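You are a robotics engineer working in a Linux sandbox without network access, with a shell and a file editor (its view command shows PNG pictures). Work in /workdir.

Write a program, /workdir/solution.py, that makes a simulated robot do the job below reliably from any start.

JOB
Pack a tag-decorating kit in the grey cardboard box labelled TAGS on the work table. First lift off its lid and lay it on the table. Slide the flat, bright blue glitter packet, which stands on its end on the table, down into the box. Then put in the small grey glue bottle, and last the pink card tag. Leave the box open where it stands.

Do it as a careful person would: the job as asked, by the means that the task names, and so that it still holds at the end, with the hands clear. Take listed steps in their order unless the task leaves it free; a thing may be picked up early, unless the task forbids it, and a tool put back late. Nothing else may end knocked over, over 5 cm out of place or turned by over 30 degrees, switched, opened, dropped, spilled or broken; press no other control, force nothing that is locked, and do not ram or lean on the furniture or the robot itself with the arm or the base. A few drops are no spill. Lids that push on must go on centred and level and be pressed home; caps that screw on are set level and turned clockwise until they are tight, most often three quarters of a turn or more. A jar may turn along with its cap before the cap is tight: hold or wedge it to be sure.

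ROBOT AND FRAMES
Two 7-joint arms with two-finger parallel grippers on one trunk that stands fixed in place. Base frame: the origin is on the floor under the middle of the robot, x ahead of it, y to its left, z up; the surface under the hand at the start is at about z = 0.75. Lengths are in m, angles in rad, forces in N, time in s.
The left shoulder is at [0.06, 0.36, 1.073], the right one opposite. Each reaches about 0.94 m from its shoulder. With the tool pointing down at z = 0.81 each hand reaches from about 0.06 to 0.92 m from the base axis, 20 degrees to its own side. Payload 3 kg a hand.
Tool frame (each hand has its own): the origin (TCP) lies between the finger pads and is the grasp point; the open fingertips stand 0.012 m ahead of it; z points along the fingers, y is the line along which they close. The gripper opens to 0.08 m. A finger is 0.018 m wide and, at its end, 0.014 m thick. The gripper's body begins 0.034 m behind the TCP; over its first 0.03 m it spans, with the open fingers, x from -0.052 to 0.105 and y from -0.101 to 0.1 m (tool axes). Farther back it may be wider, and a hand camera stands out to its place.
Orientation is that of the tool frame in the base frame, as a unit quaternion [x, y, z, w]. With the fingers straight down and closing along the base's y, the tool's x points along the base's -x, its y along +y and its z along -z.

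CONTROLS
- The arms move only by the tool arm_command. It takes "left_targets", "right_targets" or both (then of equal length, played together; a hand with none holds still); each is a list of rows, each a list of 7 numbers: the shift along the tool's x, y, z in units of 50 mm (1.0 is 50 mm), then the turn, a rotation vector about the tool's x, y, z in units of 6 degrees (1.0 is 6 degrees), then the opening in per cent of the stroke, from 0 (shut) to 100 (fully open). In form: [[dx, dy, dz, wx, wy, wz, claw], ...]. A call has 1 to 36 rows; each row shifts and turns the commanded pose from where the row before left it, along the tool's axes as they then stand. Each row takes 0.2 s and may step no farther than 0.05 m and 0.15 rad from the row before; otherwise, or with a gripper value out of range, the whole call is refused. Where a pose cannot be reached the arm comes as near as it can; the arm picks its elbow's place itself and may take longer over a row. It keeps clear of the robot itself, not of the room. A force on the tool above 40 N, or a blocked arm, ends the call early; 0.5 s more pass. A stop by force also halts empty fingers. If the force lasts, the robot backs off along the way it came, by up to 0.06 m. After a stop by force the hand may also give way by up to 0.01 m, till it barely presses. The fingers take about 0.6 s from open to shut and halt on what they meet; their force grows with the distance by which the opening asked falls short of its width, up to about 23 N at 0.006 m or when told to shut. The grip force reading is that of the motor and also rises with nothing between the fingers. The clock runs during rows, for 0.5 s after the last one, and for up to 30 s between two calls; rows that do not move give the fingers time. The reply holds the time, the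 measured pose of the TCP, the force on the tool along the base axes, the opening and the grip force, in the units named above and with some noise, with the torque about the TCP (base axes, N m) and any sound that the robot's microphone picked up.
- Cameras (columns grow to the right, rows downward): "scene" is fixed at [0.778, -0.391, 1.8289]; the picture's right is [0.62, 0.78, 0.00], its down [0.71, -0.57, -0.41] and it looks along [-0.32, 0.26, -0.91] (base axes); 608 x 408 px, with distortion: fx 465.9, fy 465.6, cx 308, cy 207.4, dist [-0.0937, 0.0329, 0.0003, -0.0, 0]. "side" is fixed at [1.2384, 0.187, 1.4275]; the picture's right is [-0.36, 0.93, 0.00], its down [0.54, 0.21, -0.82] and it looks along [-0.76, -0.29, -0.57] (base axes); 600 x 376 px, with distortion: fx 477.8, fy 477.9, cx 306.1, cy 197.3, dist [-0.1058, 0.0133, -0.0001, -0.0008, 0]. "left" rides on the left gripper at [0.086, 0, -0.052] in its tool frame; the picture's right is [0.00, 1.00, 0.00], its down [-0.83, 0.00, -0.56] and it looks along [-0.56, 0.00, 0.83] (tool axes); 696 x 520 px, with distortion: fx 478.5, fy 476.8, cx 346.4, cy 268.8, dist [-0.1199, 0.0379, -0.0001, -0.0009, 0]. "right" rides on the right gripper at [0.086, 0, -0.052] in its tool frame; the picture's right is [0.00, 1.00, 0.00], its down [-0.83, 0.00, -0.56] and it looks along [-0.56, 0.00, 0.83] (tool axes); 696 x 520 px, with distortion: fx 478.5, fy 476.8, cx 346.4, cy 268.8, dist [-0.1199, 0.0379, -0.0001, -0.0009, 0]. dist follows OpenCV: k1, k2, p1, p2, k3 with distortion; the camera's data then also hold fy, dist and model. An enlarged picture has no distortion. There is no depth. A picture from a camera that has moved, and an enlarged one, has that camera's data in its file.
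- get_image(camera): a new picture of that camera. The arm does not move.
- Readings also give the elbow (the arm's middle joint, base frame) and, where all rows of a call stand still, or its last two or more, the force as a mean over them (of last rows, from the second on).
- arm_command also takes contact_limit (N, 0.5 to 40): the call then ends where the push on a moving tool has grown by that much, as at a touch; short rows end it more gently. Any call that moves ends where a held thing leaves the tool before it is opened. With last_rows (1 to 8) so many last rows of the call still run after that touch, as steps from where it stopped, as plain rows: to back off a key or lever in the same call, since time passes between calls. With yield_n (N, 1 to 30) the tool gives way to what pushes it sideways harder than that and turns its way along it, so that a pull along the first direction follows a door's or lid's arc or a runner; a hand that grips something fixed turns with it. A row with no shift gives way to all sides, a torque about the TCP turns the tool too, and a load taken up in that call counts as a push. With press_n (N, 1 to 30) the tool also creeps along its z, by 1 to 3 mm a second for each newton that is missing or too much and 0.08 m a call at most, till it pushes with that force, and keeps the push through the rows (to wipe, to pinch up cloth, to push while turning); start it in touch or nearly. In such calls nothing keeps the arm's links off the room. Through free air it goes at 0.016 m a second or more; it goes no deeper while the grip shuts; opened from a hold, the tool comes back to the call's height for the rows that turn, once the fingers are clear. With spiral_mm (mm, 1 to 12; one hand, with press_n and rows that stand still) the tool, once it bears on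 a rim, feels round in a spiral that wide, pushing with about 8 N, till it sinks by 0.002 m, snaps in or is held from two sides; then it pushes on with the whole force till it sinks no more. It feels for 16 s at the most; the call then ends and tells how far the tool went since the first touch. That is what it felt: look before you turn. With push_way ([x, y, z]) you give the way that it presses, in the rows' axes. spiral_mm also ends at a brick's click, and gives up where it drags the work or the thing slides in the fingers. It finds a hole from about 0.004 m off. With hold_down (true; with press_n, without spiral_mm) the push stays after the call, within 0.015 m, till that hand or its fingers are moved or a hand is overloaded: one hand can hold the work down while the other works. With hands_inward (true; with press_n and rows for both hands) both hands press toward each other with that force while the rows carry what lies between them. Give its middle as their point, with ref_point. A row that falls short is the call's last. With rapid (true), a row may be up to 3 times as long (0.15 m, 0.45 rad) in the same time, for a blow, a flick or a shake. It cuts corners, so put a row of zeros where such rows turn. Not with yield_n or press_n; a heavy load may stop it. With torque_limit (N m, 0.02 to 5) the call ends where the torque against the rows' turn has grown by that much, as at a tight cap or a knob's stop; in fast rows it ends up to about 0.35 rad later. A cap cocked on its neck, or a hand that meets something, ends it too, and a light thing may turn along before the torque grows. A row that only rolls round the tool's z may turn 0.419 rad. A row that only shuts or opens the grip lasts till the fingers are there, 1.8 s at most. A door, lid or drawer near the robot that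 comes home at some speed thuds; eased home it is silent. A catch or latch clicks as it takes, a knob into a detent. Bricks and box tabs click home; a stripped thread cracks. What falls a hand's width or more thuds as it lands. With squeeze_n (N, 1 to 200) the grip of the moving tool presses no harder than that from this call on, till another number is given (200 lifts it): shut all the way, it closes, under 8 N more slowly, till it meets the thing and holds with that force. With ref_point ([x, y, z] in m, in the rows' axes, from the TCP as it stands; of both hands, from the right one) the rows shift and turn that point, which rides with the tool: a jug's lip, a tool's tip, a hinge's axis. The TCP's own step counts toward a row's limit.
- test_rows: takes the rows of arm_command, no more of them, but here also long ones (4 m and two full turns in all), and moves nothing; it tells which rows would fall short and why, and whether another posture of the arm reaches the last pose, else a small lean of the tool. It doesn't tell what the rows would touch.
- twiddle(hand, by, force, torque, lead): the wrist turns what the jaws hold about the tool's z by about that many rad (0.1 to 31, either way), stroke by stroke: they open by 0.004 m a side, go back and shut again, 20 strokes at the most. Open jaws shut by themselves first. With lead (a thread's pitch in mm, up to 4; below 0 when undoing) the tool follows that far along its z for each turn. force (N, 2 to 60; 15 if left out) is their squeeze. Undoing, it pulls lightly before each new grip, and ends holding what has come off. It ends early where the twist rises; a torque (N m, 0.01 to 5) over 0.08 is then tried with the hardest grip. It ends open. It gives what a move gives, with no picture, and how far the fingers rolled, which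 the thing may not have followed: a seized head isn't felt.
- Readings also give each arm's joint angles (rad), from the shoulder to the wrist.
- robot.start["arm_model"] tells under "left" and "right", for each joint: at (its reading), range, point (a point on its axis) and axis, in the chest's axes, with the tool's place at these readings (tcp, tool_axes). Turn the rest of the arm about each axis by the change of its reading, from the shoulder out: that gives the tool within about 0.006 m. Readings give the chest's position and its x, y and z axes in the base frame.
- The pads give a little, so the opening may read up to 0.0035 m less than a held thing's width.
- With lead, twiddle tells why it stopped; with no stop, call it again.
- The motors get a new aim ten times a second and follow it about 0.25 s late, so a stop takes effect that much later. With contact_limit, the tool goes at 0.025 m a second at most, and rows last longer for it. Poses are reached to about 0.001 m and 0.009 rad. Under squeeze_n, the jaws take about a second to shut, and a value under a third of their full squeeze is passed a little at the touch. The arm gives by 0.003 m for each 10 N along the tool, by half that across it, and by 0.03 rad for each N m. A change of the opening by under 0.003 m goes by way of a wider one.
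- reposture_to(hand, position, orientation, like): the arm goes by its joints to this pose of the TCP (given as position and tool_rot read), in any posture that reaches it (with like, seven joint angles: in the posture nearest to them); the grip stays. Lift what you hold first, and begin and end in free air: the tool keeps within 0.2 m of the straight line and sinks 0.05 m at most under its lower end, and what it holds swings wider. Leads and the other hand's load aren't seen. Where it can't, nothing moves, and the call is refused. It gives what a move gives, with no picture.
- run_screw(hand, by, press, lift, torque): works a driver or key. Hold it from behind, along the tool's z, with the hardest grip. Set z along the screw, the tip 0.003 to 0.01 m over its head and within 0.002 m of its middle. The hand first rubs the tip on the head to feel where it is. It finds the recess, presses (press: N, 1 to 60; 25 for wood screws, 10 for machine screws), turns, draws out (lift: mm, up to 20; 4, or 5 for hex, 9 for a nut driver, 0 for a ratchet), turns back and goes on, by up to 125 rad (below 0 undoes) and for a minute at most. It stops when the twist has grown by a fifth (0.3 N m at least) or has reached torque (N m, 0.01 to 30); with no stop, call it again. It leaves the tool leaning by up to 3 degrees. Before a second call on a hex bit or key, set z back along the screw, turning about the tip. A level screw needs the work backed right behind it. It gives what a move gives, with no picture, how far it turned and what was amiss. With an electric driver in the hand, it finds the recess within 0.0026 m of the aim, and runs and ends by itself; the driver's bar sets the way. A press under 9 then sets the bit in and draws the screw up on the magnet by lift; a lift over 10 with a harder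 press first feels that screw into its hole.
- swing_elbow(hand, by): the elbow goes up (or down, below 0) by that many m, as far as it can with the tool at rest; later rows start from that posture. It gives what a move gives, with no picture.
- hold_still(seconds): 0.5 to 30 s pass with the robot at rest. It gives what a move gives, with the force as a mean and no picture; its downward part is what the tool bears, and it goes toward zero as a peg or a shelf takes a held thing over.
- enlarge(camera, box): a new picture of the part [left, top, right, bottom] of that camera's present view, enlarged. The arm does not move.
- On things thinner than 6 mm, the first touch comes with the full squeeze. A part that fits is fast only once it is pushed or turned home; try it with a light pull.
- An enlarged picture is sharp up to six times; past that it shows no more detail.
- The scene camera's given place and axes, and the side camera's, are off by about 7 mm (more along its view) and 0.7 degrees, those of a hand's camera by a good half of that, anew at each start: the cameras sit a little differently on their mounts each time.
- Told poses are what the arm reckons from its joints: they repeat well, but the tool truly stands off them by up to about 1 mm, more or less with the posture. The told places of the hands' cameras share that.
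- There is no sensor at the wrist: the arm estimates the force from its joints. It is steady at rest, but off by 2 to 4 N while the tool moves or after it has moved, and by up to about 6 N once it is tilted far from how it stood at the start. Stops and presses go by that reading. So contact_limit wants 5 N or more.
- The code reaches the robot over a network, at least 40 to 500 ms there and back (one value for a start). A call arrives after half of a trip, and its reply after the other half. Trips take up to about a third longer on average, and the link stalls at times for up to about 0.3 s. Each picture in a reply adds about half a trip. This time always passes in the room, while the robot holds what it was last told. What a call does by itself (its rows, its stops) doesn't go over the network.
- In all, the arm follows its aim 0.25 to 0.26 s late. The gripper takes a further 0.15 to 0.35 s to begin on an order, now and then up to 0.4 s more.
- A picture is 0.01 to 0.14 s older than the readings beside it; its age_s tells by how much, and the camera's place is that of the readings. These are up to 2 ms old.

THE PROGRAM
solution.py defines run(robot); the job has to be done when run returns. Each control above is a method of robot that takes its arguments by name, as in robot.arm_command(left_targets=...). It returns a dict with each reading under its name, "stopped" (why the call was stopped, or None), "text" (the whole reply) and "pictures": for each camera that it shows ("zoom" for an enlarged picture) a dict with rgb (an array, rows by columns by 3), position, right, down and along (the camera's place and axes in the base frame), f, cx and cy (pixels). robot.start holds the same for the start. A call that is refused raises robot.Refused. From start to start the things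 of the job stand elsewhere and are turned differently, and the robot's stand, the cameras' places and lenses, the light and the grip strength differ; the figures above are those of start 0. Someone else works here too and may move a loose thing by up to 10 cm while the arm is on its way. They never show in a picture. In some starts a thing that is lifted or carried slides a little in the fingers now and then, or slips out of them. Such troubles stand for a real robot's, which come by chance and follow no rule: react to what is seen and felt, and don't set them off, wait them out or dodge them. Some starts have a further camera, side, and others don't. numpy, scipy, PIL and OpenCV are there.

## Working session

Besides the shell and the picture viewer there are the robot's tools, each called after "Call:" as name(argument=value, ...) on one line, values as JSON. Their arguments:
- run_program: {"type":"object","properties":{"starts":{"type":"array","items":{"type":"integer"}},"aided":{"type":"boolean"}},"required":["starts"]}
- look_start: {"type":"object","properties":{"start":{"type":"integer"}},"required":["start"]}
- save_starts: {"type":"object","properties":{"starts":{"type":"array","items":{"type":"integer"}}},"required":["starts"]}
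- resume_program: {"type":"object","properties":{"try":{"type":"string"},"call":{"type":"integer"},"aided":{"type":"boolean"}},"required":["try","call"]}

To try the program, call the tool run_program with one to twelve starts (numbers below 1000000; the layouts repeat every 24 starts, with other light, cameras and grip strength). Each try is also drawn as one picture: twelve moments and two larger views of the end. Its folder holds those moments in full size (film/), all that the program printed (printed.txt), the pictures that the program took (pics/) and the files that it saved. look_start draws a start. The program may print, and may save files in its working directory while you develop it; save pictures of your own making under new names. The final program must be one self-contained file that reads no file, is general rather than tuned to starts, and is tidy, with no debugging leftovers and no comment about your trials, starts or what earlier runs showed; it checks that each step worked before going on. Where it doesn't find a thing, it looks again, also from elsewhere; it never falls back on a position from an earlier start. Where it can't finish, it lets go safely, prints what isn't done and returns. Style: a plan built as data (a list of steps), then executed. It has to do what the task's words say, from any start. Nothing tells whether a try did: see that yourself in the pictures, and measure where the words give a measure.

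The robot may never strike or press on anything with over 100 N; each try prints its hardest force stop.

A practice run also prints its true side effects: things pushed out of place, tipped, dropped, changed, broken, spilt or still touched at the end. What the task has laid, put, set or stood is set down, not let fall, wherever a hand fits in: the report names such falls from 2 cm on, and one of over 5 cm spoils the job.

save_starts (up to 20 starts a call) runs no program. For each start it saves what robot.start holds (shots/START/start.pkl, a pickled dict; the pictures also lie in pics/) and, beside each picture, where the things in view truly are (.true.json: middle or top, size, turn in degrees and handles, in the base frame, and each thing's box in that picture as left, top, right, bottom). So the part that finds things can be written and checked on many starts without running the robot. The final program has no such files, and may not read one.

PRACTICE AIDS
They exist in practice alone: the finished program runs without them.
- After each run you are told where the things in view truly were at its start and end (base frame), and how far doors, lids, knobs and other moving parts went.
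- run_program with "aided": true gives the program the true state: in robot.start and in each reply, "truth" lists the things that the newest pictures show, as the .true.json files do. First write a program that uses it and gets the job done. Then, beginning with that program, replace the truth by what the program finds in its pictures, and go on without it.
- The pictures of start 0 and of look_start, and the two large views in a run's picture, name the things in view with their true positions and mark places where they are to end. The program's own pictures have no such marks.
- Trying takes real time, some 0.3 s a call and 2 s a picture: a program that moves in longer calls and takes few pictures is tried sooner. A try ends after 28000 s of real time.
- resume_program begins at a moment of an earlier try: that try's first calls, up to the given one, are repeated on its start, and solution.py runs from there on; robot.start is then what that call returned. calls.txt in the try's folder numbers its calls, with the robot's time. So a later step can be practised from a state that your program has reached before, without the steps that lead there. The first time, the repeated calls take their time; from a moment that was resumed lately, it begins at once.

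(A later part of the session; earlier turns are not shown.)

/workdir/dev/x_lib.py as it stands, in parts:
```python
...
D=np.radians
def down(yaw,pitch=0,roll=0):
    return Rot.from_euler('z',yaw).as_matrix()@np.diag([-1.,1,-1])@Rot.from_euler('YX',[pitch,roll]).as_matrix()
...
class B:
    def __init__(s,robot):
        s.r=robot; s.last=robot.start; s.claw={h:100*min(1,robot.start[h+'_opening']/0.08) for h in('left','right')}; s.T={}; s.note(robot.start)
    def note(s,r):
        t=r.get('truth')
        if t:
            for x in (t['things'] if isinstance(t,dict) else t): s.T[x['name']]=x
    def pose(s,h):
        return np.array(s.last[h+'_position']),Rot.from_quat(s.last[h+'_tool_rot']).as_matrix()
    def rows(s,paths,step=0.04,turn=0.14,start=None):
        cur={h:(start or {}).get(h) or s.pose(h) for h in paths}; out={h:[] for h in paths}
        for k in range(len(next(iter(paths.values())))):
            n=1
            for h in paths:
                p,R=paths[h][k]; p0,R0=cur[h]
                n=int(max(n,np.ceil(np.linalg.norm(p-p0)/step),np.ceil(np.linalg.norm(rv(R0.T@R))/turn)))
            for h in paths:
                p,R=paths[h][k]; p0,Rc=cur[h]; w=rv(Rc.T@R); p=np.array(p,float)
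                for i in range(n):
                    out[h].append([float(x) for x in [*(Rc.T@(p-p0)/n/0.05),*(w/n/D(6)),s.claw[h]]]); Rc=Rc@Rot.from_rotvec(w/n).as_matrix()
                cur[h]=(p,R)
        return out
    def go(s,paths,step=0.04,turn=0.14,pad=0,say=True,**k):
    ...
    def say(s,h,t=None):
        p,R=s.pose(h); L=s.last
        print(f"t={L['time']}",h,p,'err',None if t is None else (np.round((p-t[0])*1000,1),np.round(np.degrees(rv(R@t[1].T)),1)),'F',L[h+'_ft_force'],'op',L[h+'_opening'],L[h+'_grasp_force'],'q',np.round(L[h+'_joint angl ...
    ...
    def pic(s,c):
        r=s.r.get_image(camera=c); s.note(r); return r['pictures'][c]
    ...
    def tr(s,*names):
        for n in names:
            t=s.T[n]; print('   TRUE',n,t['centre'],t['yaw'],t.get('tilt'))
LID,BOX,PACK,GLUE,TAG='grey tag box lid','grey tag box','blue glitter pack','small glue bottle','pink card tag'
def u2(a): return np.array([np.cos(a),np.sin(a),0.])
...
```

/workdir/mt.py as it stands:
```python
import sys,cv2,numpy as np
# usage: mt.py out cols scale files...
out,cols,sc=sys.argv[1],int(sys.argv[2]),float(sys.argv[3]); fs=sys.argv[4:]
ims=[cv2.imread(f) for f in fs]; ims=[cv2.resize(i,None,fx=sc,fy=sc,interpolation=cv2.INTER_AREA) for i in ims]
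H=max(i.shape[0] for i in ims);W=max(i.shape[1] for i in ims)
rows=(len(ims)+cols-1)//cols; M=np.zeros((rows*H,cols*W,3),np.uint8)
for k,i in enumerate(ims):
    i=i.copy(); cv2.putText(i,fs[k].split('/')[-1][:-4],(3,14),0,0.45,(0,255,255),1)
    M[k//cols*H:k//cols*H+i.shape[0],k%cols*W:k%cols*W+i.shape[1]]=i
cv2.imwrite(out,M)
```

View /workdir/pics/a.png

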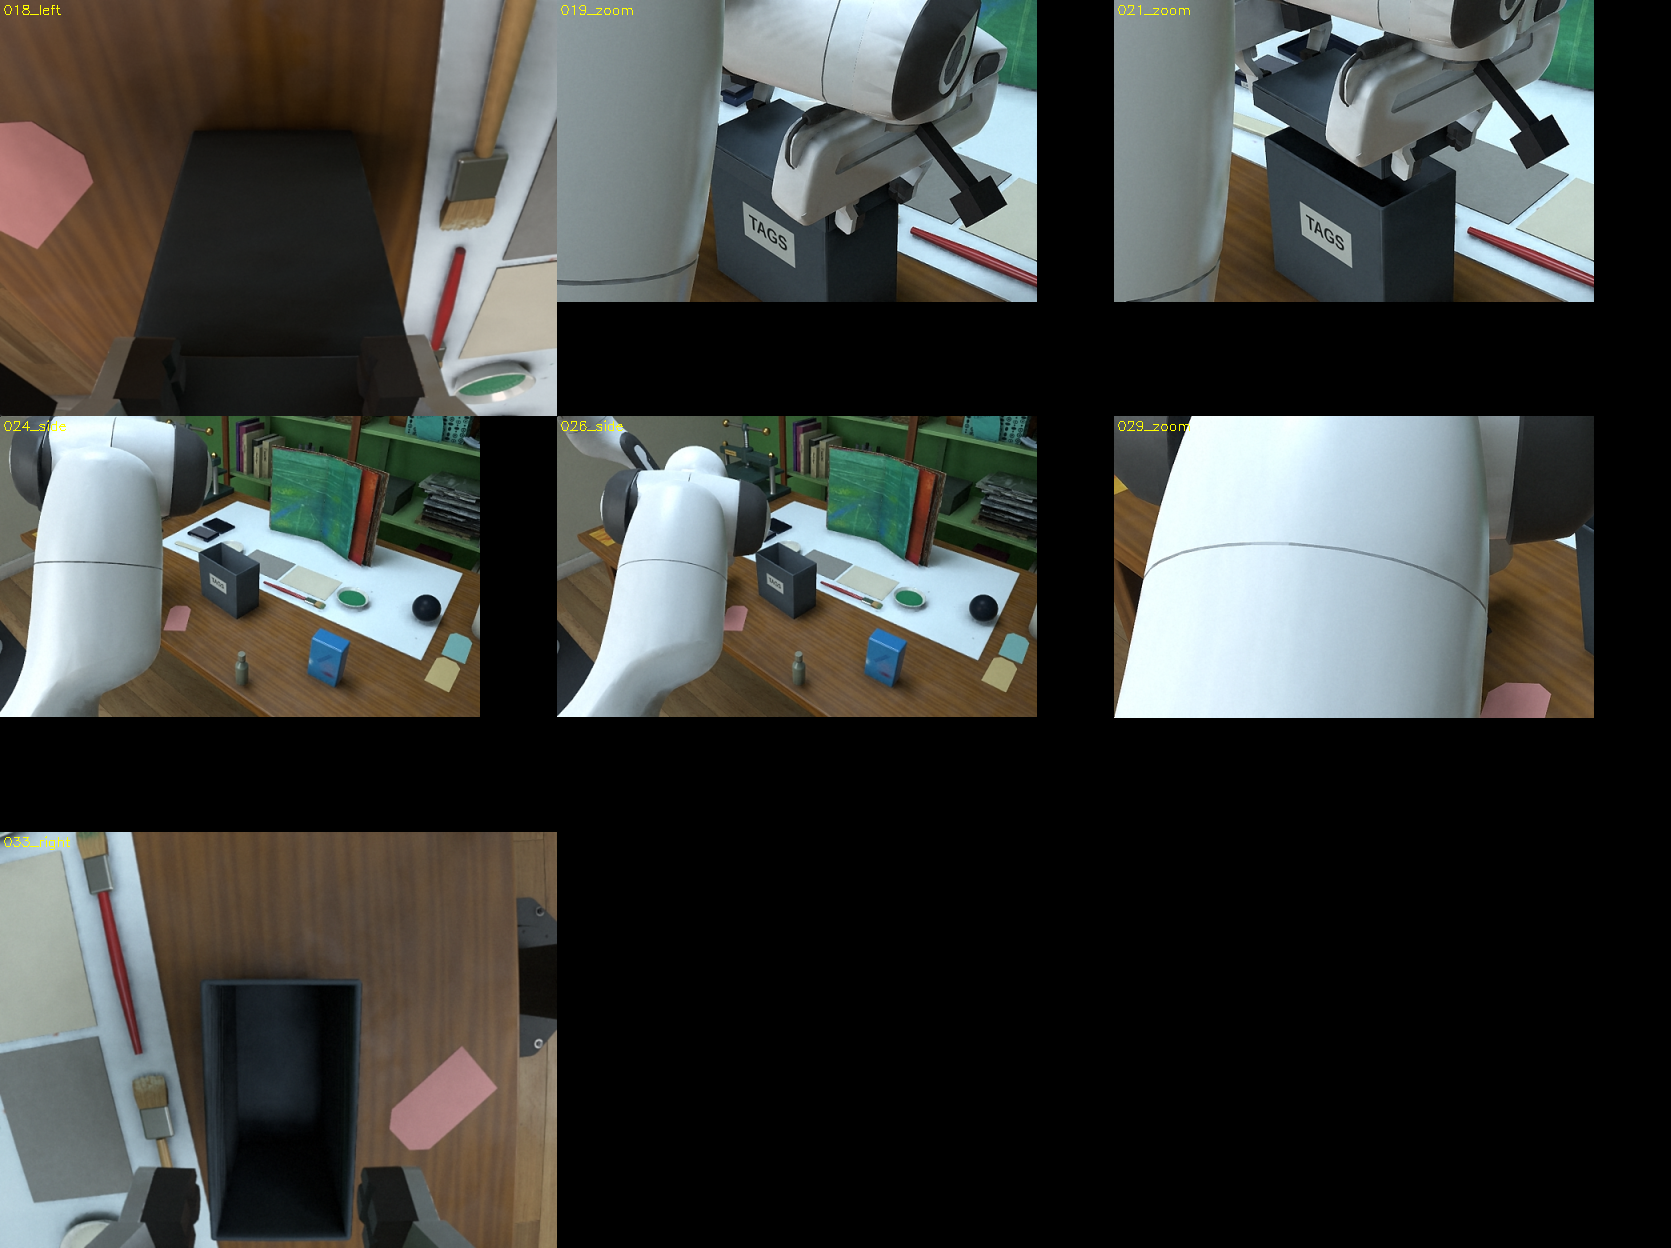

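```bash
cd /workdir; cat > dev/rect.py <<'E'
import json,cv2,numpy as np,sys
def load(f):
    P=json.load(open(f[:-4]+'.json')); P={k:(np.array(v) if isinstance(v,list) else v) for k,v in P.items()}; P['rgb']=cv2.imread(f)[:,:,::-1]; return P
def proj(P,X):
    d=X-P['position']; z=d@P['along']; x=d@P['right']/z; y=d@P['down']/z
    k=P.get('dist',np.zeros(5)); r2=x*x+y*y; g=1+k[0]*r2+k[1]*r2*r2
    return np.stack([P['cx']+P['f']*(x*g+2*k[2]*x*y+k[3]*(r2+2*x*x)),P['cy']+P.get('fy',P['f'])*(y*g+k[2]*(r2+2*y*y)+2*k[3]*x*y)],-1),z
def rect(P,x0,x1,y0,y1,res=0.001,z=0.75):
    xs=np.arange(x0,x1,res); ys=np.arange(y0,y1,res); X=np.stack(np.broadcast_arrays(xs[:,None],ys[None],z),-1)
    uv,zz=proj(P,X); uv[zz<0.02]=-9
    return cv2.remap(np.ascontiguousarray(P['rgb']),uv[...,0].astype('f4'),uv[...,1].astype('f4'),cv2.INTER_LINEAR)
E
cd dev; python3 -c "
from rect import *
for f,y in (('../runs/003_start0/pics/007_right.png',-0.55),('../runs/003_start0/pics/003_right.png',0.0),('../runs/004_start2/pics/033_right.png',-0.03)):
    P=load(f); r=rect(P,0.3,0.42,y-0.02,y+0.02).mean(1)
    print(f); print([(round(0.3+i*0.001,3),tuple(map(int,r[i]))) for i in range(1,119) if abs(r[i+1]-r[i-1]).sum()>20])
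"
```

```text
../runs/003_start0/pics/007_right.png
[(0.33, (0, 0, 0)), (0.331, (127, 109, 80)), (0.339, (122, 106, 76)), (0.34, (115, 98, 70)), (0.354, (96, 77, 52)), (0.355, (89, 68, 43)), (0.356, (79, 57, 32)), (0.36, (86, 61, 35)), (0.361, (95, 71, 47)), (0.362, (104, 82, 60)), (0.415, (77, 62, 46)), (0.416, (72, 59, 43)), (0.417, (65, 54, 42)), (0.418, (55, 48, 41))]
../runs/003_start0/pics/003_right.png
[(0.331, (0, 0, 0)), (0.332, (9, 8, 6)), (0.333, (20, 17, 13)), (0.334, (30, 26, 19)), (0.335, (39, 34, 25)), (0.336, (50, 44, 33)), (0.337, (58, 50, 37)), (0.338, (68, 59, 44)), (0.339, (80, 70, 52)), (0.34, (87, 76, 56)), (0.341, (96, 83, 62)), (0.342, (106, 92, 69)), (0.343, (115, 100, 74)), (0.344, (124, 108, 80)), (0.345, (135, 118, 89)), (0.358, (125, 104, 76)), (0.359, (113, 86, 57)), (0.36, (124, 95, 66))]
../runs/004_start2/pics/033_right.png
[(0.373, (0, 0, 0)), (0.374, (8, 7, 5)), (0.41, (17, 13, 7)), (0.411, (47, 37, 26)), (0.412, (103, 85, 68)), (0.413, (125, 103, 83)), (0.414, (117, 94, 72))]
```

```bash
cd /workdir/dev; cat > kin.py <<'E'
import numpy as np,pickle
from scipy.spatial.transform import Rotation as Rot
np.set_printoptions(precision=3,suppress=True,linewidth=170)
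S=pickle.load(open('/workdir/shots/0/start.pkl','rb'))
class Arm:
    def __init__(s,h):
        m=S['arm_model'][h]; s.at=np.array(m['at']); s.lim=np.array(m['range']); s.pt=np.array(m['point'])+[0,0,1.073]
        s.ax=np.array(m['axis']); s.ax/=np.linalg.norm(s.ax,axis=1)[:,None]; s.tcp=np.array(m['tcp'])+[0,0,1.073]; s.R=np.array(m['tool_axes']).T
    def fk(s,q):
        n=len(q); R=np.tile(np.eye(3),(n,1,1)); t=np.zeros((n,3)); P=[];A=[];T=[]
        for j in range(7):
            P.append(R@s.pt[j]+t); A.append(R@s.ax[j])
            Rj=Rot.from_rotvec((q[:,j]-s.at[j])[:,None]*s.ax[j]).as_matrix()
            t=t+np.einsum('nij,nj->ni',R,s.pt[j]-Rj@s.pt[j]); R=R@Rj; T.append((R,t))
        return R@s.tcp+t,R@s.R,np.stack(P,1),np.stack(A,1),T
    def ik(s,p,R,q,it=60,mid=0.05):
        q=q.copy(); c=s.lim.mean(1); w=(s.lim[:,1]-s.lim[:,0])/2
        for i in range(it):
            x,Rx,P,A,_=s.fk(q); e=np.hstack([p-x,0.3*Rot.from_matrix(R@Rx.transpose(0,2,1)).as_rotvec()])
            J=np.concatenate([np.cross(A,x[:,None]-P),0.3*A],2).transpose(0,2,1)
            Ji=J.transpose(0,2,1)@np.linalg.inv(J@J.transpose(0,2,1)+1e-4*np.eye(6))
            g=-(mid if i<it-10 else 0)*((q-c)/w)**5*4
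            dq=(Ji@(e-(J@g[...,None])[...,0])[...,None])[...,0]+g
            dq*=np.minimum(1,0.3/np.abs(dq).max(1,keepdims=True).clip(1e-9)); q=np.clip(q+dq,s.lim[:,0],s.lim[:,1])
        return q,np.linalg.norm(e,axis=1)
    def margin(s,q): return np.minimum(q-s.lim[:,0],s.lim[:,1]-q).min(-1)
E
cat > t1.py <<'E'
from kin import *
a=Arm('right'); rng=np.random.default_rng(0)
for ex in (0.36,0.46):
 for y in (-0.2,0.0,0.2):
  for phi in (30,45):
   for tilt in (0,20):
    out=[]
    for flip in (1,-1):
        f=np.radians(phi);t=np.radians(tilt); z=np.array([np.cos(f)*np.cos(t),np.sin(f)*np.cos(t),-np.sin(t)]); x=flip*np.array([-np.sin(f),np.cos(f),0]); R=np.stack([x,np.cross(z,x),z],1)
        q0=a.at+rng.normal(size=(60,7))*[.6,.5,.6,.3,1.2,.8,1.5]
        q,e=a.ik(np.array([ex-0.02,y,0.75]),R,np.clip(q0,a.lim[:,0],a.lim[:,1]))
        el=a.fk(q)[2][:,3,2]; m=np.where((e<1e-3)&(el>0.95)&(abs(q[:,0])<1.8)&(abs(q[:,2])<1.8),a.margin(q),-1); k=m.argmax()
        out.append(f'{m[k]:.2f} {np.round(q[k],2)}' if m[k]>=0 else 'none')
    print(ex,y,phi,tilt,*out,sep=' | ')
E
python3 t1.py
```

```text
0.36 | -0.2 | 30 | 0 | 0.26 [-0.86  1.2   0.35  2.77  2.02  1.59 -2.43] | 0.28 [-1.06  1.28  0.39  2.76  1.93  1.42  0.65]
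0.36 | -0.2 | 30 | 20 | 0.15 [-1.11  1.11  0.61  2.88  2.42  1.16 -2.55] | 0.18 [-1.28  1.22  0.62  2.86  2.37  1.04  0.47]
0.36 | -0.2 | 45 | 0 | 0.32 [-1.28  1.28  0.54  2.72  1.71  0.99 -2.33] | 0.31 [-1.03  1.14  0.45  2.73  1.8   1.23  0.85]
0.36 | -0.2 | 45 | 20 | 0.21 [-1.1   1.    0.68  2.82  2.25  0.91 -2.39] | 0.24 [-1.28  1.14  0.73  2.8   2.24  0.75  0.62]
0.36 | 0.0 | 30 | 0 | 0.52 [ 1.66  0.87 -0.3   2.51 -2.24  1.52 -1.26] | 0.40 [ 1.15  0.82  0.06  2.55 -2.46  1.77  1.68]
0.36 | 0.0 | 30 | 20 | 0.39 [ 1.59  0.65 -0.38  2.57 -2.47  1.1  -1.36] | 0.29 [ 1.05  0.59  0.06  2.6  -2.57  1.27  1.57]
0.36 | 0.0 | 45 | 0 | 0.42 [-0.36  1.31  0.65  2.57  2.42  1.56 -2.45] | 0.38 [-0.41  1.35  0.66  2.56  2.39  1.52  0.66]
0.36 | 0.0 | 45 | 20 | 0.06 [ 1.68  0.69 -0.51  2.62 -2.8   1.19 -1.22] | 0.09 [-0.63  1.39  0.86  2.61  2.77  1.16  0.41]
0.36 | 0.2 | 30 | 0 | 0.69 [ 1.62  0.96 -0.27  2.   -2.18  1.28 -1.61] | 0.60 [ 1.44  0.93 -0.1   2.01 -2.26  1.38  1.47]
0.36 | 0.2 | 30 | 20 | 0.61 [ 1.38  0.79 -0.12  2.03 -2.26  0.94 -1.78] | 0.56 [ 1.22  0.78  0.04  2.04 -2.3   1.01  1.3 ]
0.36 | 0.2 | 45 | 0 | 0.44 [ 1.78  1.01 -0.47  2.07 -2.42  1.22 -1.36] | 0.30 [ 1.49  0.92 -0.21  2.09 -2.56  1.36  1.64]
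0.36 | 0.2 | 45 | 20 | 0.27 [ 1.64  0.83 -0.41  2.05 -2.59  0.81 -1.46] | 0.19 [ 1.14  0.76  0.05  2.09 -2.68  0.97  1.4 ]
0.46 | -0.2 | 30 | 0 | 0.42 [-0.93  1.17  0.57  2.62  2.17  1.38 -2.32] | 0.42 [-0.96  1.2   0.59  2.62  2.16  1.35  0.81]
0.46 | -0.2 | 30 | 20 | 0.27 [-1.    1.04  0.78  2.68  2.59  1.03 -2.39] | 0.29 [-1.12  1.15  0.81  2.67  2.57  0.95  0.64]
0.46 | -0.2 | 45 | 0 | 0.47 [-0.84  1.04  0.54  2.57  1.99  1.26 -2.09] | 0.47 [-0.92  1.08  0.59  2.56  1.96  1.19  1.03]
0.46 | -0.2 | 45 | 20 | 0.40 [-0.78  0.81  0.68  2.64  2.35  0.95 -2.05] | 0.43 [-0.99  0.97  0.79  2.61  2.33  0.8   0.94]
0.46 | 0.0 | 30 | 0 | 0.52 [ 1.77  1.06 -0.61  2.37 -2.34  1.3  -1.08] | 0.26 [-0.5   1.47  0.78  2.4   2.54  1.53  0.59]
0.46 | 0.0 | 30 | 20 | 0.20 [ 1.67  0.83 -0.65  2.39 -2.67  0.94 -1.15] | 0.06 [ 0.85  0.63  0.01  2.43 -2.8   1.15  1.54]
0.46 | 0.0 | 45 | 0 | 0.44 [-0.46  1.28  0.74  2.39  2.42  1.31 -2.35] | 0.44 [-0.46  1.29  0.75  2.38  2.42  1.3   0.79]
0.46 | 0.0 | 45 | 20 | 0.02 [-0.47  1.14  0.87  2.41  2.85  0.99 -2.43] | 0.04 [-0.55  1.24  0.91  2.4   2.83  0.95  0.6 ]
0.46 | 0.2 | 30 | 0 | 0.63 [ 1.65  1.1  -0.51  1.85 -2.23  1.07 -1.48] | 0.47 [ 1.36  0.99 -0.22  1.88 -2.39  1.24  1.52]
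0.46 | 0.2 | 30 | 20 | 0.48 [ 1.35  0.88 -0.28  1.86 -2.38  0.76 -1.69] | 0.41 [ 1.09  0.85 -0.01  1.88 -2.45  0.88  1.31]
0.46 | 0.2 | 45 | 0 | 0.37 [ 1.79  1.2  -0.69  1.91 -2.49  1.07 -1.16] | 0.17 [-0.04  1.52  0.93  1.94  2.69  1.24  0.66]
0.46 | 0.2 | 45 | 20 | 0.07 [ 1.42  0.9  -0.39  1.89 -2.8   0.75 -1.4 ] | 0.00 [ 0.96  0.83  0.06  1.92 -2.86  0.85  1.41]
```

```bash
cd /workdir/dev; python3 -c "
from rect import *
ims=[]
for i in (10,3,6):
    P=load(f'../shots/{i}/pics/000_scene.png'); r=rect(P,-0.3,0.45,-0.6,0.6,0.002,0.74)[:,:,::-1].copy()
    for x in np.arange(-0.2,0.45,0.1): cv2.line(r,(0,int((x+0.3)/0.002)),(600,int((x+0.3)/0.002)),(0,255,0),1); cv2.putText(r,'%.1f'%x,(0,int((x+0.3)/0.002)),0,0.4,(0,255,255))
    ims.append(r)
cv2.imwrite('../pics/a.png',np.hstack(ims))
"
```

```text
(no output)
```

View /workdir/pics/a.png

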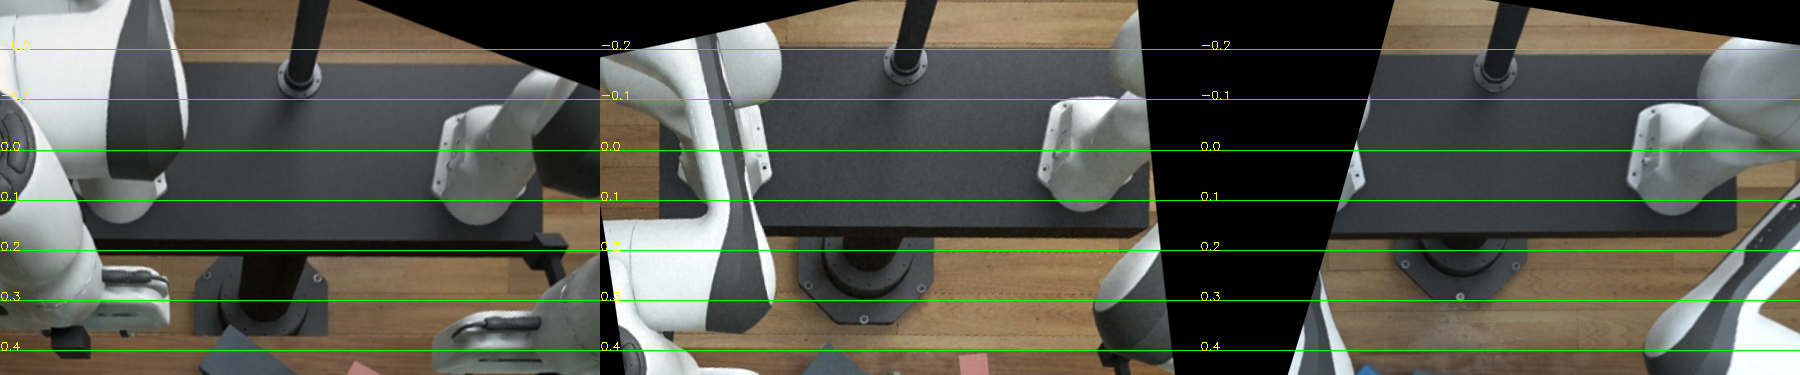

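```bash
cd /workdir/dev; cat > t1.py <<'E'
from kin import *
a=Arm('right'); rng=np.random.default_rng(0)
for ex in (0.36,0.46):
 for y in (-0.35,-0.15,0.05,0.2,0.3):
  for tilt in (20,35,45):
   out=[]
   for phi in (-40,-20,0,20,40,55):
    best=(-1,0,0)
    for flip in (1,-1):
        f=np.radians(phi);t=np.radians(tilt); z=np.array([np.cos(f)*np.cos(t),np.sin(f)*np.cos(t),-np.sin(t)]); x=flip*np.array([-np.sin(f),np.cos(f),0]); R=np.stack([x,np.cross(z,x),z],1)
        q0=a.at+rng.normal(size=(30,7))*[.6,.5,.6,.3,1.2,.8,1.5]
        q,e=a.ik(np.array([ex-0.02,y,0.75]),R,np.clip(q0,a.lim[:,0],a.lim[:,1]),it=40)
        el=a.fk(q)[2][:,3,2]; m=np.where((e<1e-3)&(el>1.12)&(abs(q[:,0])<1.8)&(abs(q[:,2])<1.8),a.margin(q),-1); k=m.argmax()
        if m[k]>best[0]: best=(m[k],flip,q[k,4])
    out.append('%3d:%5.2f f%+d q5=%+.1f'%(phi,*best))
   print(ex,'%5.2f'%y,tilt,*out,sep=' | ')
E
python3 t1.py
```

```text
0.36 | -0.35 | 20 | -40: 0.20 f-1 q5=-1.8 | -20: 0.10 f+1 q5=-2.2 |   0: 0.08 f-1 q5=+2.3 |  20: 0.13 f-1 q5=+2.1 |  40: 0.19 f-1 q5=+1.8 |  55: 0.26 f-1 q5=+1.6
0.36 | -0.35 | 35 | -40: 0.17 f+1 q5=-2.0 | -20: 0.12 f+1 q5=-2.4 |   0: 0.04 f-1 q5=+2.7 |  20: 0.06 f-1 q5=+2.5 |  40: 0.17 f+1 q5=+2.1 |  55: 0.25 f-1 q5=-1.5
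0.36 | -0.35 | 45 | -40: 0.17 f+1 q5=-2.2 | -20: 0.09 f-1 q5=-2.6 |   0:-1.00 f+0 q5=+0.0 |  20: 0.12 f-1 q5=+2.7 |  40: 0.18 f+1 q5=+2.3 |  55: 0.21 f+1 q5=+1.9
0.36 | -0.15 | 20 | -40: 0.56 f+1 q5=-1.6 | -20: 0.41 f-1 q5=-1.7 |   0: 0.31 f+1 q5=-2.0 |  20: 0.21 f+1 q5=-2.4 |  40: 0.22 f+1 q5=+2.5 |  55: 0.23 f+1 q5=+2.4
0.36 | -0.15 | 35 | -40: 0.47 f-1 q5=-1.6 | -20: 0.36 f+1 q5=-1.8 |   0: 0.28 f+1 q5=-2.2 |  20: 0.17 f+1 q5=-2.7 |  40:-1.00 f+0 q5=+0.0 |  55: 0.23 f+1 q5=+2.6
0.36 | -0.15 | 45 | -40: 0.42 f-1 q5=-1.6 | -20: 0.37 f-1 q5=-1.8 |   0: 0.30 f-1 q5=-2.3 |  20: 0.11 f+1 q5=-2.7 |  40:-1.00 f+0 q5=+0.0 |  55: 0.14 f+1 q5=+2.7
0.36 |  0.05 | 20 | -40: 0.88 f-1 q5=-1.0 | -20: 0.92 f+1 q5=-1.6 |   0: 0.76 f+1 q5=-1.7 |  20: 0.59 f-1 q5=-2.3 |  40: 0.14 f-1 q5=-2.7 |  55: 0.05 f-1 q5=+2.8
0.36 |  0.05 | 35 | -40: 1.00 f+1 q5=-1.1 | -20: 0.85 f-1 q5=-1.6 |   0: 0.74 f+1 q5=-1.6 |  20: 0.62 f-1 q5=-2.2 |  40: 0.11 f-1 q5=-2.7 |  55:-1.00 f+0 q5=+0.0
0.36 |  0.05 | 45 | -40: 0.95 f+1 q5=-1.3 | -20: 0.82 f-1 q5=-1.6 |   0: 0.73 f+1 q5=-1.7 |  20: 0.65 f-1 q5=-2.2 |  40: 0.23 f-1 q5=-2.6 |  55: 0.03 f-1 q5=-2.8
0.36 |  0.20 | 20 | -40:-1.00 f+0 q5=+0.0 | -20: 0.73 f-1 q5=-1.2 |   0: 0.84 f-1 q5=-1.6 |  20: 0.87 f+1 q5=-2.0 |  40: 0.38 f+1 q5=-2.5 |  55:-1.00 f+0 q5=+0.0
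0.36 |  0.20 | 35 | -40: 0.71 f-1 q5=-0.9 | -20: 0.84 f-1 q5=-1.1 |   0: 0.92 f-1 q5=-1.5 |  20: 0.96 f-1 q5=-1.9 |  40: 0.41 f+1 q5=-2.5 |  55: 0.05 f-1 q5=-2.8
0.36 |  0.20 | 45 | -40: 0.80 f-1 q5=-0.8 | -20: 0.89 f+1 q5=-1.1 |   0: 0.96 f-1 q5=-1.4 |  20: 0.99 f-1 q5=-1.8 |  40: 0.57 f-1 q5=-2.3 |  55: 0.32 f-1 q5=-2.5
0.36 |  0.30 | 20 | -40:-1.00 f+0 q5=+0.0 | -20:-1.00 f+0 q5=+0.0 |   0: 0.63 f-1 q5=-1.5 |  20: 0.74 f-1 q5=-1.9 |  40: 0.57 f+1 q5=-2.3 |  55: 0.11 f+1 q5=-2.8
0.36 |  0.30 | 35 | -40:-1.00 f+0 q5=+0.0 | -20: 0.56 f-1 q5=-1.0 |   0: 0.71 f-1 q5=-1.3 |  20: 0.79 f+1 q5=-1.7 |  40: 0.69 f-1 q5=-2.2 |  55: 0.25 f+1 q5=-2.6
0.36 |  0.30 | 45 | -40:-1.00 f+0 q5=+0.0 | -20: 0.63 f-1 q5=-0.9 |   0: 0.75 f-1 q5=-1.2 |  20: 0.81 f-1 q5=-1.5 |  40: 0.81 f-1 q5=-1.9 |  55: 0.59 f-1 q5=-2.3
0.46 | -0.35 | 20 | -40: 0.41 f+1 q5=-1.9 | -20: 0.32 f+1 q5=-2.3 |   0: 0.25 f-1 q5=+2.6 |  20: 0.30 f-1 q5=+2.4 |  40: 0.44 f-1 q5=+1.9 |  55: 0.46 f+1 q5=+1.6
0.46 | -0.35 | 35 | -40: 0.38 f+1 q5=-2.1 | -20: 0.27 f+1 q5=-2.6 |   0:-1.00 f+0 q5=+0.0 |  20: 0.20 f+1 q5=+2.7 |  40: 0.43 f-1 q5=+2.2 |  55: 0.44 f-1 q5=+1.8
0.46 | -0.35 | 45 | -40: 0.49 f+1 q5=-2.4 | -20: 0.23 f-1 q5=-2.6 |   0:-1.00 f+0 q5=+0.0 |  20: 0.17 f+1 q5=+2.7 |  40: 0.46 f-1 q5=+2.3 |  55: 0.49 f-1 q5=-2.3
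0.46 | -0.15 | 20 | -40: 0.69 f+1 q5=-1.6 | -20: 0.56 f+1 q5=-1.8 |   0: 0.43 f+1 q5=-2.3 |  20: 0.20 f+1 q5=-2.7 |  40: 0.29 f-1 q5=+2.6 |  55: 0.48 f+1 q5=+2.3
0.46 | -0.15 | 35 | -40: 0.63 f-1 q5=-1.6 | -20: 0.55 f-1 q5=-1.9 |   0: 0.44 f+1 q5=-2.4 |  20:-1.00 f+0 q5=+0.0 |  40: 0.00 f+1 q5=+2.9 |  55: 0.37 f+1 q5=+2.5
0.46 | -0.15 | 45 | -40: 0.60 f-1 q5=-1.6 | -20: 0.57 f+1 q5=-1.9 |   0: 0.43 f+1 q5=-2.4 |  20: 0.05 f+1 q5=-2.8 |  40: 0.05 f+1 q5=+2.8 |  55: 0.37 f+1 q5=+2.5
0.46 |  0.05 | 20 | -40: 0.83 f+1 q5=-1.2 | -20: 0.93 f+1 q5=-1.6 |   0: 0.88 f+1 q5=-1.9 |  20: 0.49 f+1 q5=-2.4 |  40:-1.00 f+0 q5=+0.0 |  55: 0.08 f-1 q5=+2.8
0.46 |  0.05 | 35 | -40: 0.95 f+1 q5=-1.1 | -20: 0.98 f+1 q5=-1.5 |   0: 0.87 f-1 q5=-1.9 |  20: 0.44 f+1 q5=-2.4 |  40:-1.00 f+0 q5=+0.0 |  55:-1.00 f+0 q5=+0.0
0.46 |  0.05 | 45 | -40: 1.01 f-1 q5=-1.0 | -20: 0.96 f-1 q5=-1.6 |   0: 0.91 f+1 q5=-1.7 |  20: 0.54 f+1 q5=-2.3 |  40: 0.21 f-1 q5=-2.7 |  55: 0.16 f+1 q5=+2.7
0.46 |  0.20 | 20 | -40:-1.00 f+0 q5=+0.0 | -20: 0.67 f-1 q5=-1.3 |   0: 0.79 f-1 q5=-1.7 |  20: 0.75 f-1 q5=-2.1 |  40: 0.17 f+1 q5=-2.7 |  55:-1.00 f+0 q5=+0.0
0.46 |  0.20 | 35 | -40: 0.62 f-1 q5=-0.9 | -20: 0.76 f-1 q5=-1.2 |   0: 0.85 f+1 q5=-1.7 |  20: 0.84 f-1 q5=-1.9 |  40: 0.27 f-1 q5=-2.6 |  55: 0.00 f-1 q5=-2.9
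0.46 |  0.20 | 45 | -40: 0.70 f+1 q5=-0.8 | -20: 0.81 f-1 q5=-1.1 |   0: 0.87 f-1 q5=-1.4 |  20: 0.90 f-1 q5=-1.9 |  40: 0.53 f+1 q5=-2.3 |  55: 0.37 f-1 q5=-2.5
0.46 |  0.30 | 20 | -40:-1.00 f+0 q5=+0.0 | -20:-1.00 f+0 q5=+0.0 |   0: 0.56 f-1 q5=-1.6 |  20: 0.67 f+1 q5=-2.0 |  40: 0.44 f+1 q5=-2.4 |  55:-1.00 f+0 q5=+0.0
0.46 |  0.30 | 35 | -40:-1.00 f+0 q5=+0.0 | -20:-1.00 f+0 q5=+0.0 |   0: 0.63 f-1 q5=-1.4 |  20: 0.70 f-1 q5=-1.7 |  40: 0.63 f-1 q5=-2.2 |  55: 0.21 f-1 q5=-2.6
0.46 |  0.30 | 45 | -40:-1.00 f+0 q5=+0.0 | -20:-1.00 f+0 q5=+0.0 |   0: 0.65 f-1 q5=-1.2 |  20: 0.71 f-1 q5=-1.4 |  40: 0.69 f+1 q5=-1.8 |  55: 0.64 f-1 q5=-2.2
```

```bash
cd /workdir; python3 - <<'E'
s=open('dev/x_lib.py').read()
s=s.replace("s.T={}; s.note","s.T={}; s.cmd={}; s.note")
s=s.replace("cur={h:(start or {}).get(h) or s.pose(h) for h in paths}","cur={h:s.cmd.get(h) or s.pose(h) for h in paths}")
s=s.replace("""        if say:
""","""        for h in paths:
            s.cmd[h]=None if s.last['stopped'] or 'press_n' in k else (np.array(paths[h][-1][0],float),paths[h][-1][1])
        if say:
""")
s+='''
def fwd(phi,tilt,flip):
    z=np.array([np.cos(phi)*np.cos(tilt),np.sin(phi)*np.cos(tilt),-np.sin(tilt)]); x=flip*np.array([-np.sin(phi),np.cos(phi),0]); return np.stack([x,np.cross(z,x),z],1)
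def A(*x): return np.array(x,float)
'''
open('dev/x_lib.py','w').write(s)
E
cat > dev/e3.py <<'E'
def run(robot):
    b=B(robot); t=b.T[TAG]; c=A(*t['centre']); a=D(t['yaw']+90); a=(a+np.pi/2)%np.pi-np.pi/2
    b.claw['left']=10
    p=c+0.01*u2(a)
    b.go({'left':[(p+Z*0.03,down(a))]},pad=2)
    b.go({'left':[(p+Z*0.008,down(a))]},contact_limit=5); print(b.last['text'][-200:])
    b.last=robot.hold_still(seconds=0.5); b.say('left')
    z=b.pose('left')[0][2]
    b.go({'left':[(A(0.55,0.2,z),down(D(-60)))]},step=0.015,turn=0.08,press_n=5); print(b.last['text'][-300:])
    b.pic('left'); b.tr(TAG)
    z=b.pose('left')[0][2]
    b.go({'left':[(A(0.435,0.12,z),down(0))]},step=0.015,turn=0.08,press_n=5)
    b.pic('left'); b.tr(TAG)
    b.go({'left':[(A(0.435,0.12,z+0.03),down(0)),(A(0.435,0.12,0.95),down(0)),(A(0.5,0.5,1.05),down(0))]})
    R=fwd(0,D(30),-1); b.claw['right']=40
    b.go({'right':[(A(0.45,0.0,1.05),down(D(90))),(A(0.36,0.12,0.92),R)]})
    b.go({'right':[(A(0.35,0.12,0.80),R),(A(0.35,0.12,0.755),R)]})
    b.pic('right'); b.tr(TAG)
    b.go({'right':[(A(0.377,0.12,0.755),R)]},step=0.01,pad=1)
    b.pic('right'); b.tr(TAG)
E
cat dev/x_lib.py dev/e3.py > solution.py
```

```text
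(no output)
```

Call:
run_program(starts=[3], aided=true)

```text
start 3: the program ran to its end; ended at 25 s after 13 calls; force stops 0; side effects: none; picture: runs/005_start3/film.png
truly, at the start (base frame, m): grey tag box lid middle [0.509, -0.17, 0.882], turned -39.0 degrees; work table top [0.83, -0.05, 0.75], turned -90.0 degrees; blue glitter pack middle [0.604, -0.345, 0.806], turned -166.0 degrees; small glue bottle middle [0.472, -0.026, 0.792], turned 91.0 degrees; pink card tag middle [0.47, 0.144, 0.75], turned -84.0 degrees; grey tag box middle [0.509, -0.17, 0.82], turned -39.0 degrees
truly, at the end (base frame, m): grey tag box lid middle [0.509, -0.17, 0.882], turned -39.0 degrees; work table top [0.83, -0.05, 0.75], turned -90.0 degrees; blue glitter pack middle [0.604, -0.345, 0.806], turned -166.0 degrees; small glue bottle middle [0.472, -0.026, 0.792], turned 91.0 degrees; pink card tag middle [0.449, 0.139, 0.75], turned -92.0 degrees; blue glued book block middle [0.553, 0.61, 0.786], turned 3.0 degrees; rust glued book block middle [0.55, 0.61, 0.762], turned 0.0 degrees; left table drawer middle [0.628, 0.3, 0.658], slid to 0.0 (shut 0.0, open 0.32); grey tag box middle [0.509, -0.17, 0.82], turned -39.0 degrees; rubber stamp middle [0.705, 0.545, 0.789], turned -90.0 degrees; wooden paste brush middle [0.75, 0.16, 0.758], turned -88.0 degrees; index card middle [0.685, 0.65, 0.75], turned -90.0 degrees; bone folder middle [0.76, 0.351, 0.756], turned -82.0 degrees; red flat brush middle [0.764, -0.06, 0.758], turned -86.0 degrees
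truly, parts that move: left table drawer slides from 0 (shut) to 320 (open) mm: 0 at the start, 0 to 0 on the way, 0 at the end
t=3.2 left [0.4796 0.1453 0.7803] err (array([-0.3,  0.3,  0.3]), array([ 0.1,  0. , -0. ])) F [-2.1, -1.5, -0.4] op 0.0083 0.1 q [ 0.38  0.39  0.07  2.46 -0.11  0.29  0.66]  
t=4.9 left [0.4796 0.1452 0.7628] err (array([-0.3,  0.2,  4.8]), array([ 0.1,  0. , -0. ])) F [1.3, -1.9, 2.0] op 0.0083 0.0 q [ 0.39  0.45  0.06  2.45 -0.11  0.25  0.66] stopped in row 1 (left hand): the force on the tool changed by as much as was asked; the commanded pose now lies on the row's line, as far along as the tool got 
0.0], [0.0, 1.0, 0.0], [0.0, 0.0, 1.0]]
stopped in row 1 (left hand): the force on the tool changed by as much as was asked; the commanded pose now lies on the row's line, as far along as the tool got
t=6.0 left [0.4797 0.1452 0.7628] err None F [1.3, -1.8, 1.8] op 0.0083 0.1 q [ 0.39  0.45  0.06  2.45 -0.11  0.25  0.66]  
t=9.6 left [0.5497 0.1998 0.7625] err (array([-0.3, -0.2, -0.3]), array([ 0.1,  0.1, -0.1])) F [-1.8, -2.8, 6.7] op 0.0083 0.0 q [-0.02  0.54  0.28  2.29 -0.41  0.36 -0.44]  
rce: 0.1
right_joint angles: [0.024, -0.307, -0.002, 2.225, 0.0, 1.223, 0.024]
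right_elbow: [0.043, -0.3609, 1.399]
left joints allow a turn about the tool's z of: [3.665, -3.491]
chest position: [-0.0004, -0.0002, 1.0729]
chest axes: [[1.0, 0.0, 0.0002], [0.0, 1.0, 0.0001], [-0.0002, -0.0001, 1.0]]
   TRUE pink card tag [0.511, 0.193, 0.75] -111.0 0
t=13.2 left [0.4352 0.1197 0.7626] err (array([ 0.2, -0.3,  0.1]), array([ 0.1, -0.1,  0.2])) F [-0.6, -1.5, 4.3] op 0.0083 0.0 q [ 0.48  0.41  0.06  2.53 -0.14  0.2   0.68]  
   TRUE pink card tag [0.449, 0.139, 0.75] -92.0 0
t=17.0 left [0.5007 0.5013 1.0473] err (array([ 0.7,  1.3, -2.7]), array([-0.5,  0.1, -0.1])) F [-0.7, -2.2, -0.4] op 0.0083 0.0 q [ 0.04 -0.24 -0.34  2.38 -0.08  0.99 -0.25]  
t=21.6 right [0.3599 0.1204 0.9204] err (array([-0.1,  0.4,  0.4]), array([ 0.2, -0.3, -0.2])) F [-3.3, -3.1, -0.5] op 0.0325 0.1 q [ 0.77  0.32  0.47  2.26 -1.61  1.08  0.87]  
t=23.6 right [0.3499 0.1198 0.7551] err (array([-0.1, -0.2,  0.1]), array([-0.1, -0.1, -0.2])) F [-1.8, -0.4, -0.8] op 0.0325 0.1 q [ 0.88  0.74  0.38  2.12 -1.83  1.19  1.14]  
   TRUE pink card tag [0.449, 0.139, 0.75] -92.0 0
t=25.2 right [0.3772 0.1204 0.755 ] err (array([0.2, 0.4, 0. ]), array([-0.1, -0.1, -0.2])) F [-1.0, 0.2, -0.4] op 0.0325 0.1 q [ 0.85  0.75  0.36  2.09 -1.86  1.15  1.12]  
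   TRUE pink card tag [0.449, 0.139, 0.75] -92.0 0
```

```bash
cd /workdir; python3 mt.py pics/a.png 2 0.8 $(ls runs/005_start3/pics/*.png | grep -v 000_)
```

```text
(no output)
```

View /workdir/pics/a.png

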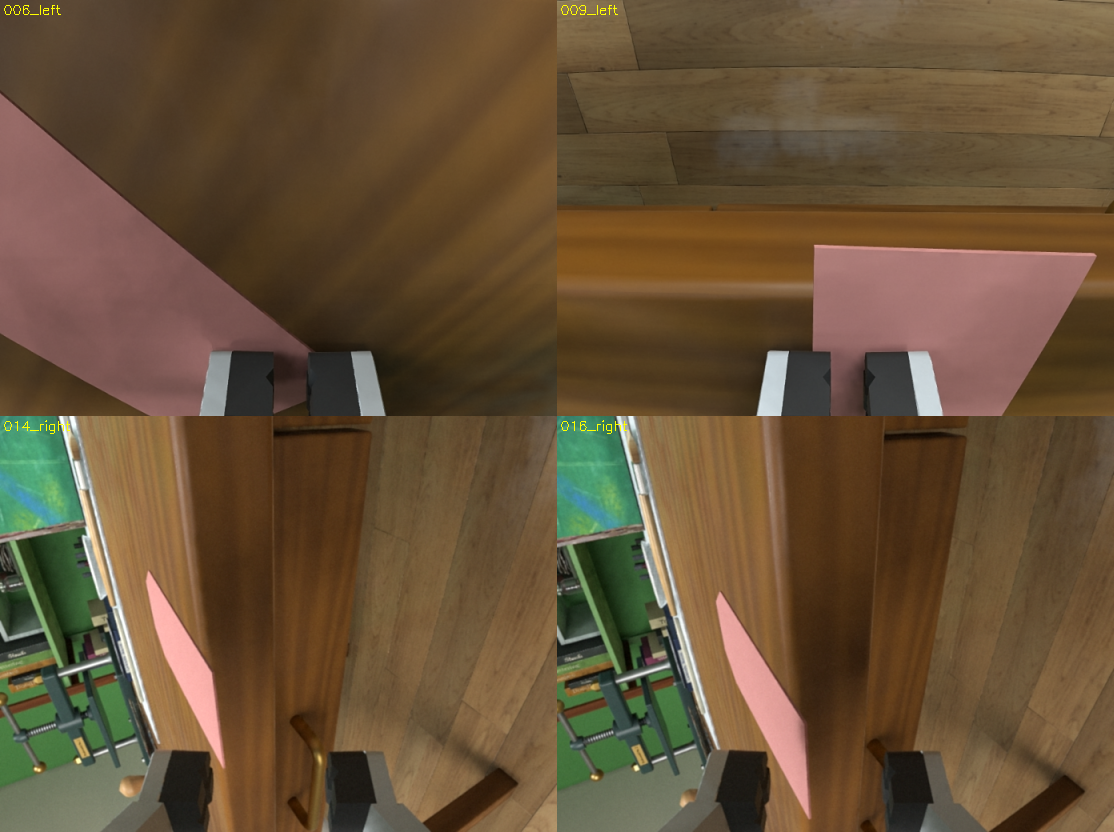

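```bash
cd /workdir; cat > dev/e3.py <<'E'
def run(robot):
    b=B(robot); h='left'
    def tag():
        b.note(b.last)
        b.pic(h); t=b.T[TAG]; return A(*t['centre']),D(t['yaw']+90)
    b.go({h:[(A(0.45,0.15,0.9),down(0))]},say=False)
    c,a=tag()
    for op,F,step,d,da in [(10,5,0.015,(0.06,0,0),0),(10,5,0.005,(0,0.06,0),0),(10,10,0.015,(0,0.06,0),0),(10,3,0.015,(0,-0.06,0),0),(10,15,0.005,(0,0.06,0),0),(25,8,0.005,(0,0,0),40),(25,-1.5,0.01,(0,-0.06,0),0),(25,-3,0.01,(0.03,0.06,0),-30)]:
        b.claw[h]=op; p=c.copy(); p[2]=0.751; y=(a+np.pi/2)%np.pi-np.pi/2
        b.go({h:[(p+Z*0.025,down(y))]},pad=2,say=False)
        b.go({h:[(p+Z*0.008,down(y))]},contact_limit=5,say=False)
        z=b.pose(h)[0][2]; p[2]=z
        if F>0:
            b.last=robot.arm_command(left_targets=[[0,0,0,0,0,0,op]]*4,press_n=F); b.say(h)
            p[2]=b.pose(h)[0][2]
            b.go({h:[(p+A(*d),down(y+D(da)))]},step=step,turn=0.06,press_n=F)
        else:
            p[2]=0.763+F/1000
            b.go({h:[(p,down(y))]},pad=2)
            b.go({h:[(p+A(*d),down(y+D(da)))]},step=step,turn=0.06)
        b.go({h:[(b.pose(h)[0]+Z*0.04,b.pose(h)[1])]},say=False)
        c2,a2=tag(); print('>>> op',op,'F',F,'step',step,'asked',d,da,'got',c2-c,np.degrees(a2-a)); c,a=c2,a2
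E
cat dev/x_lib.py dev/e3.py > solution.py
```

```text
(no output)
```

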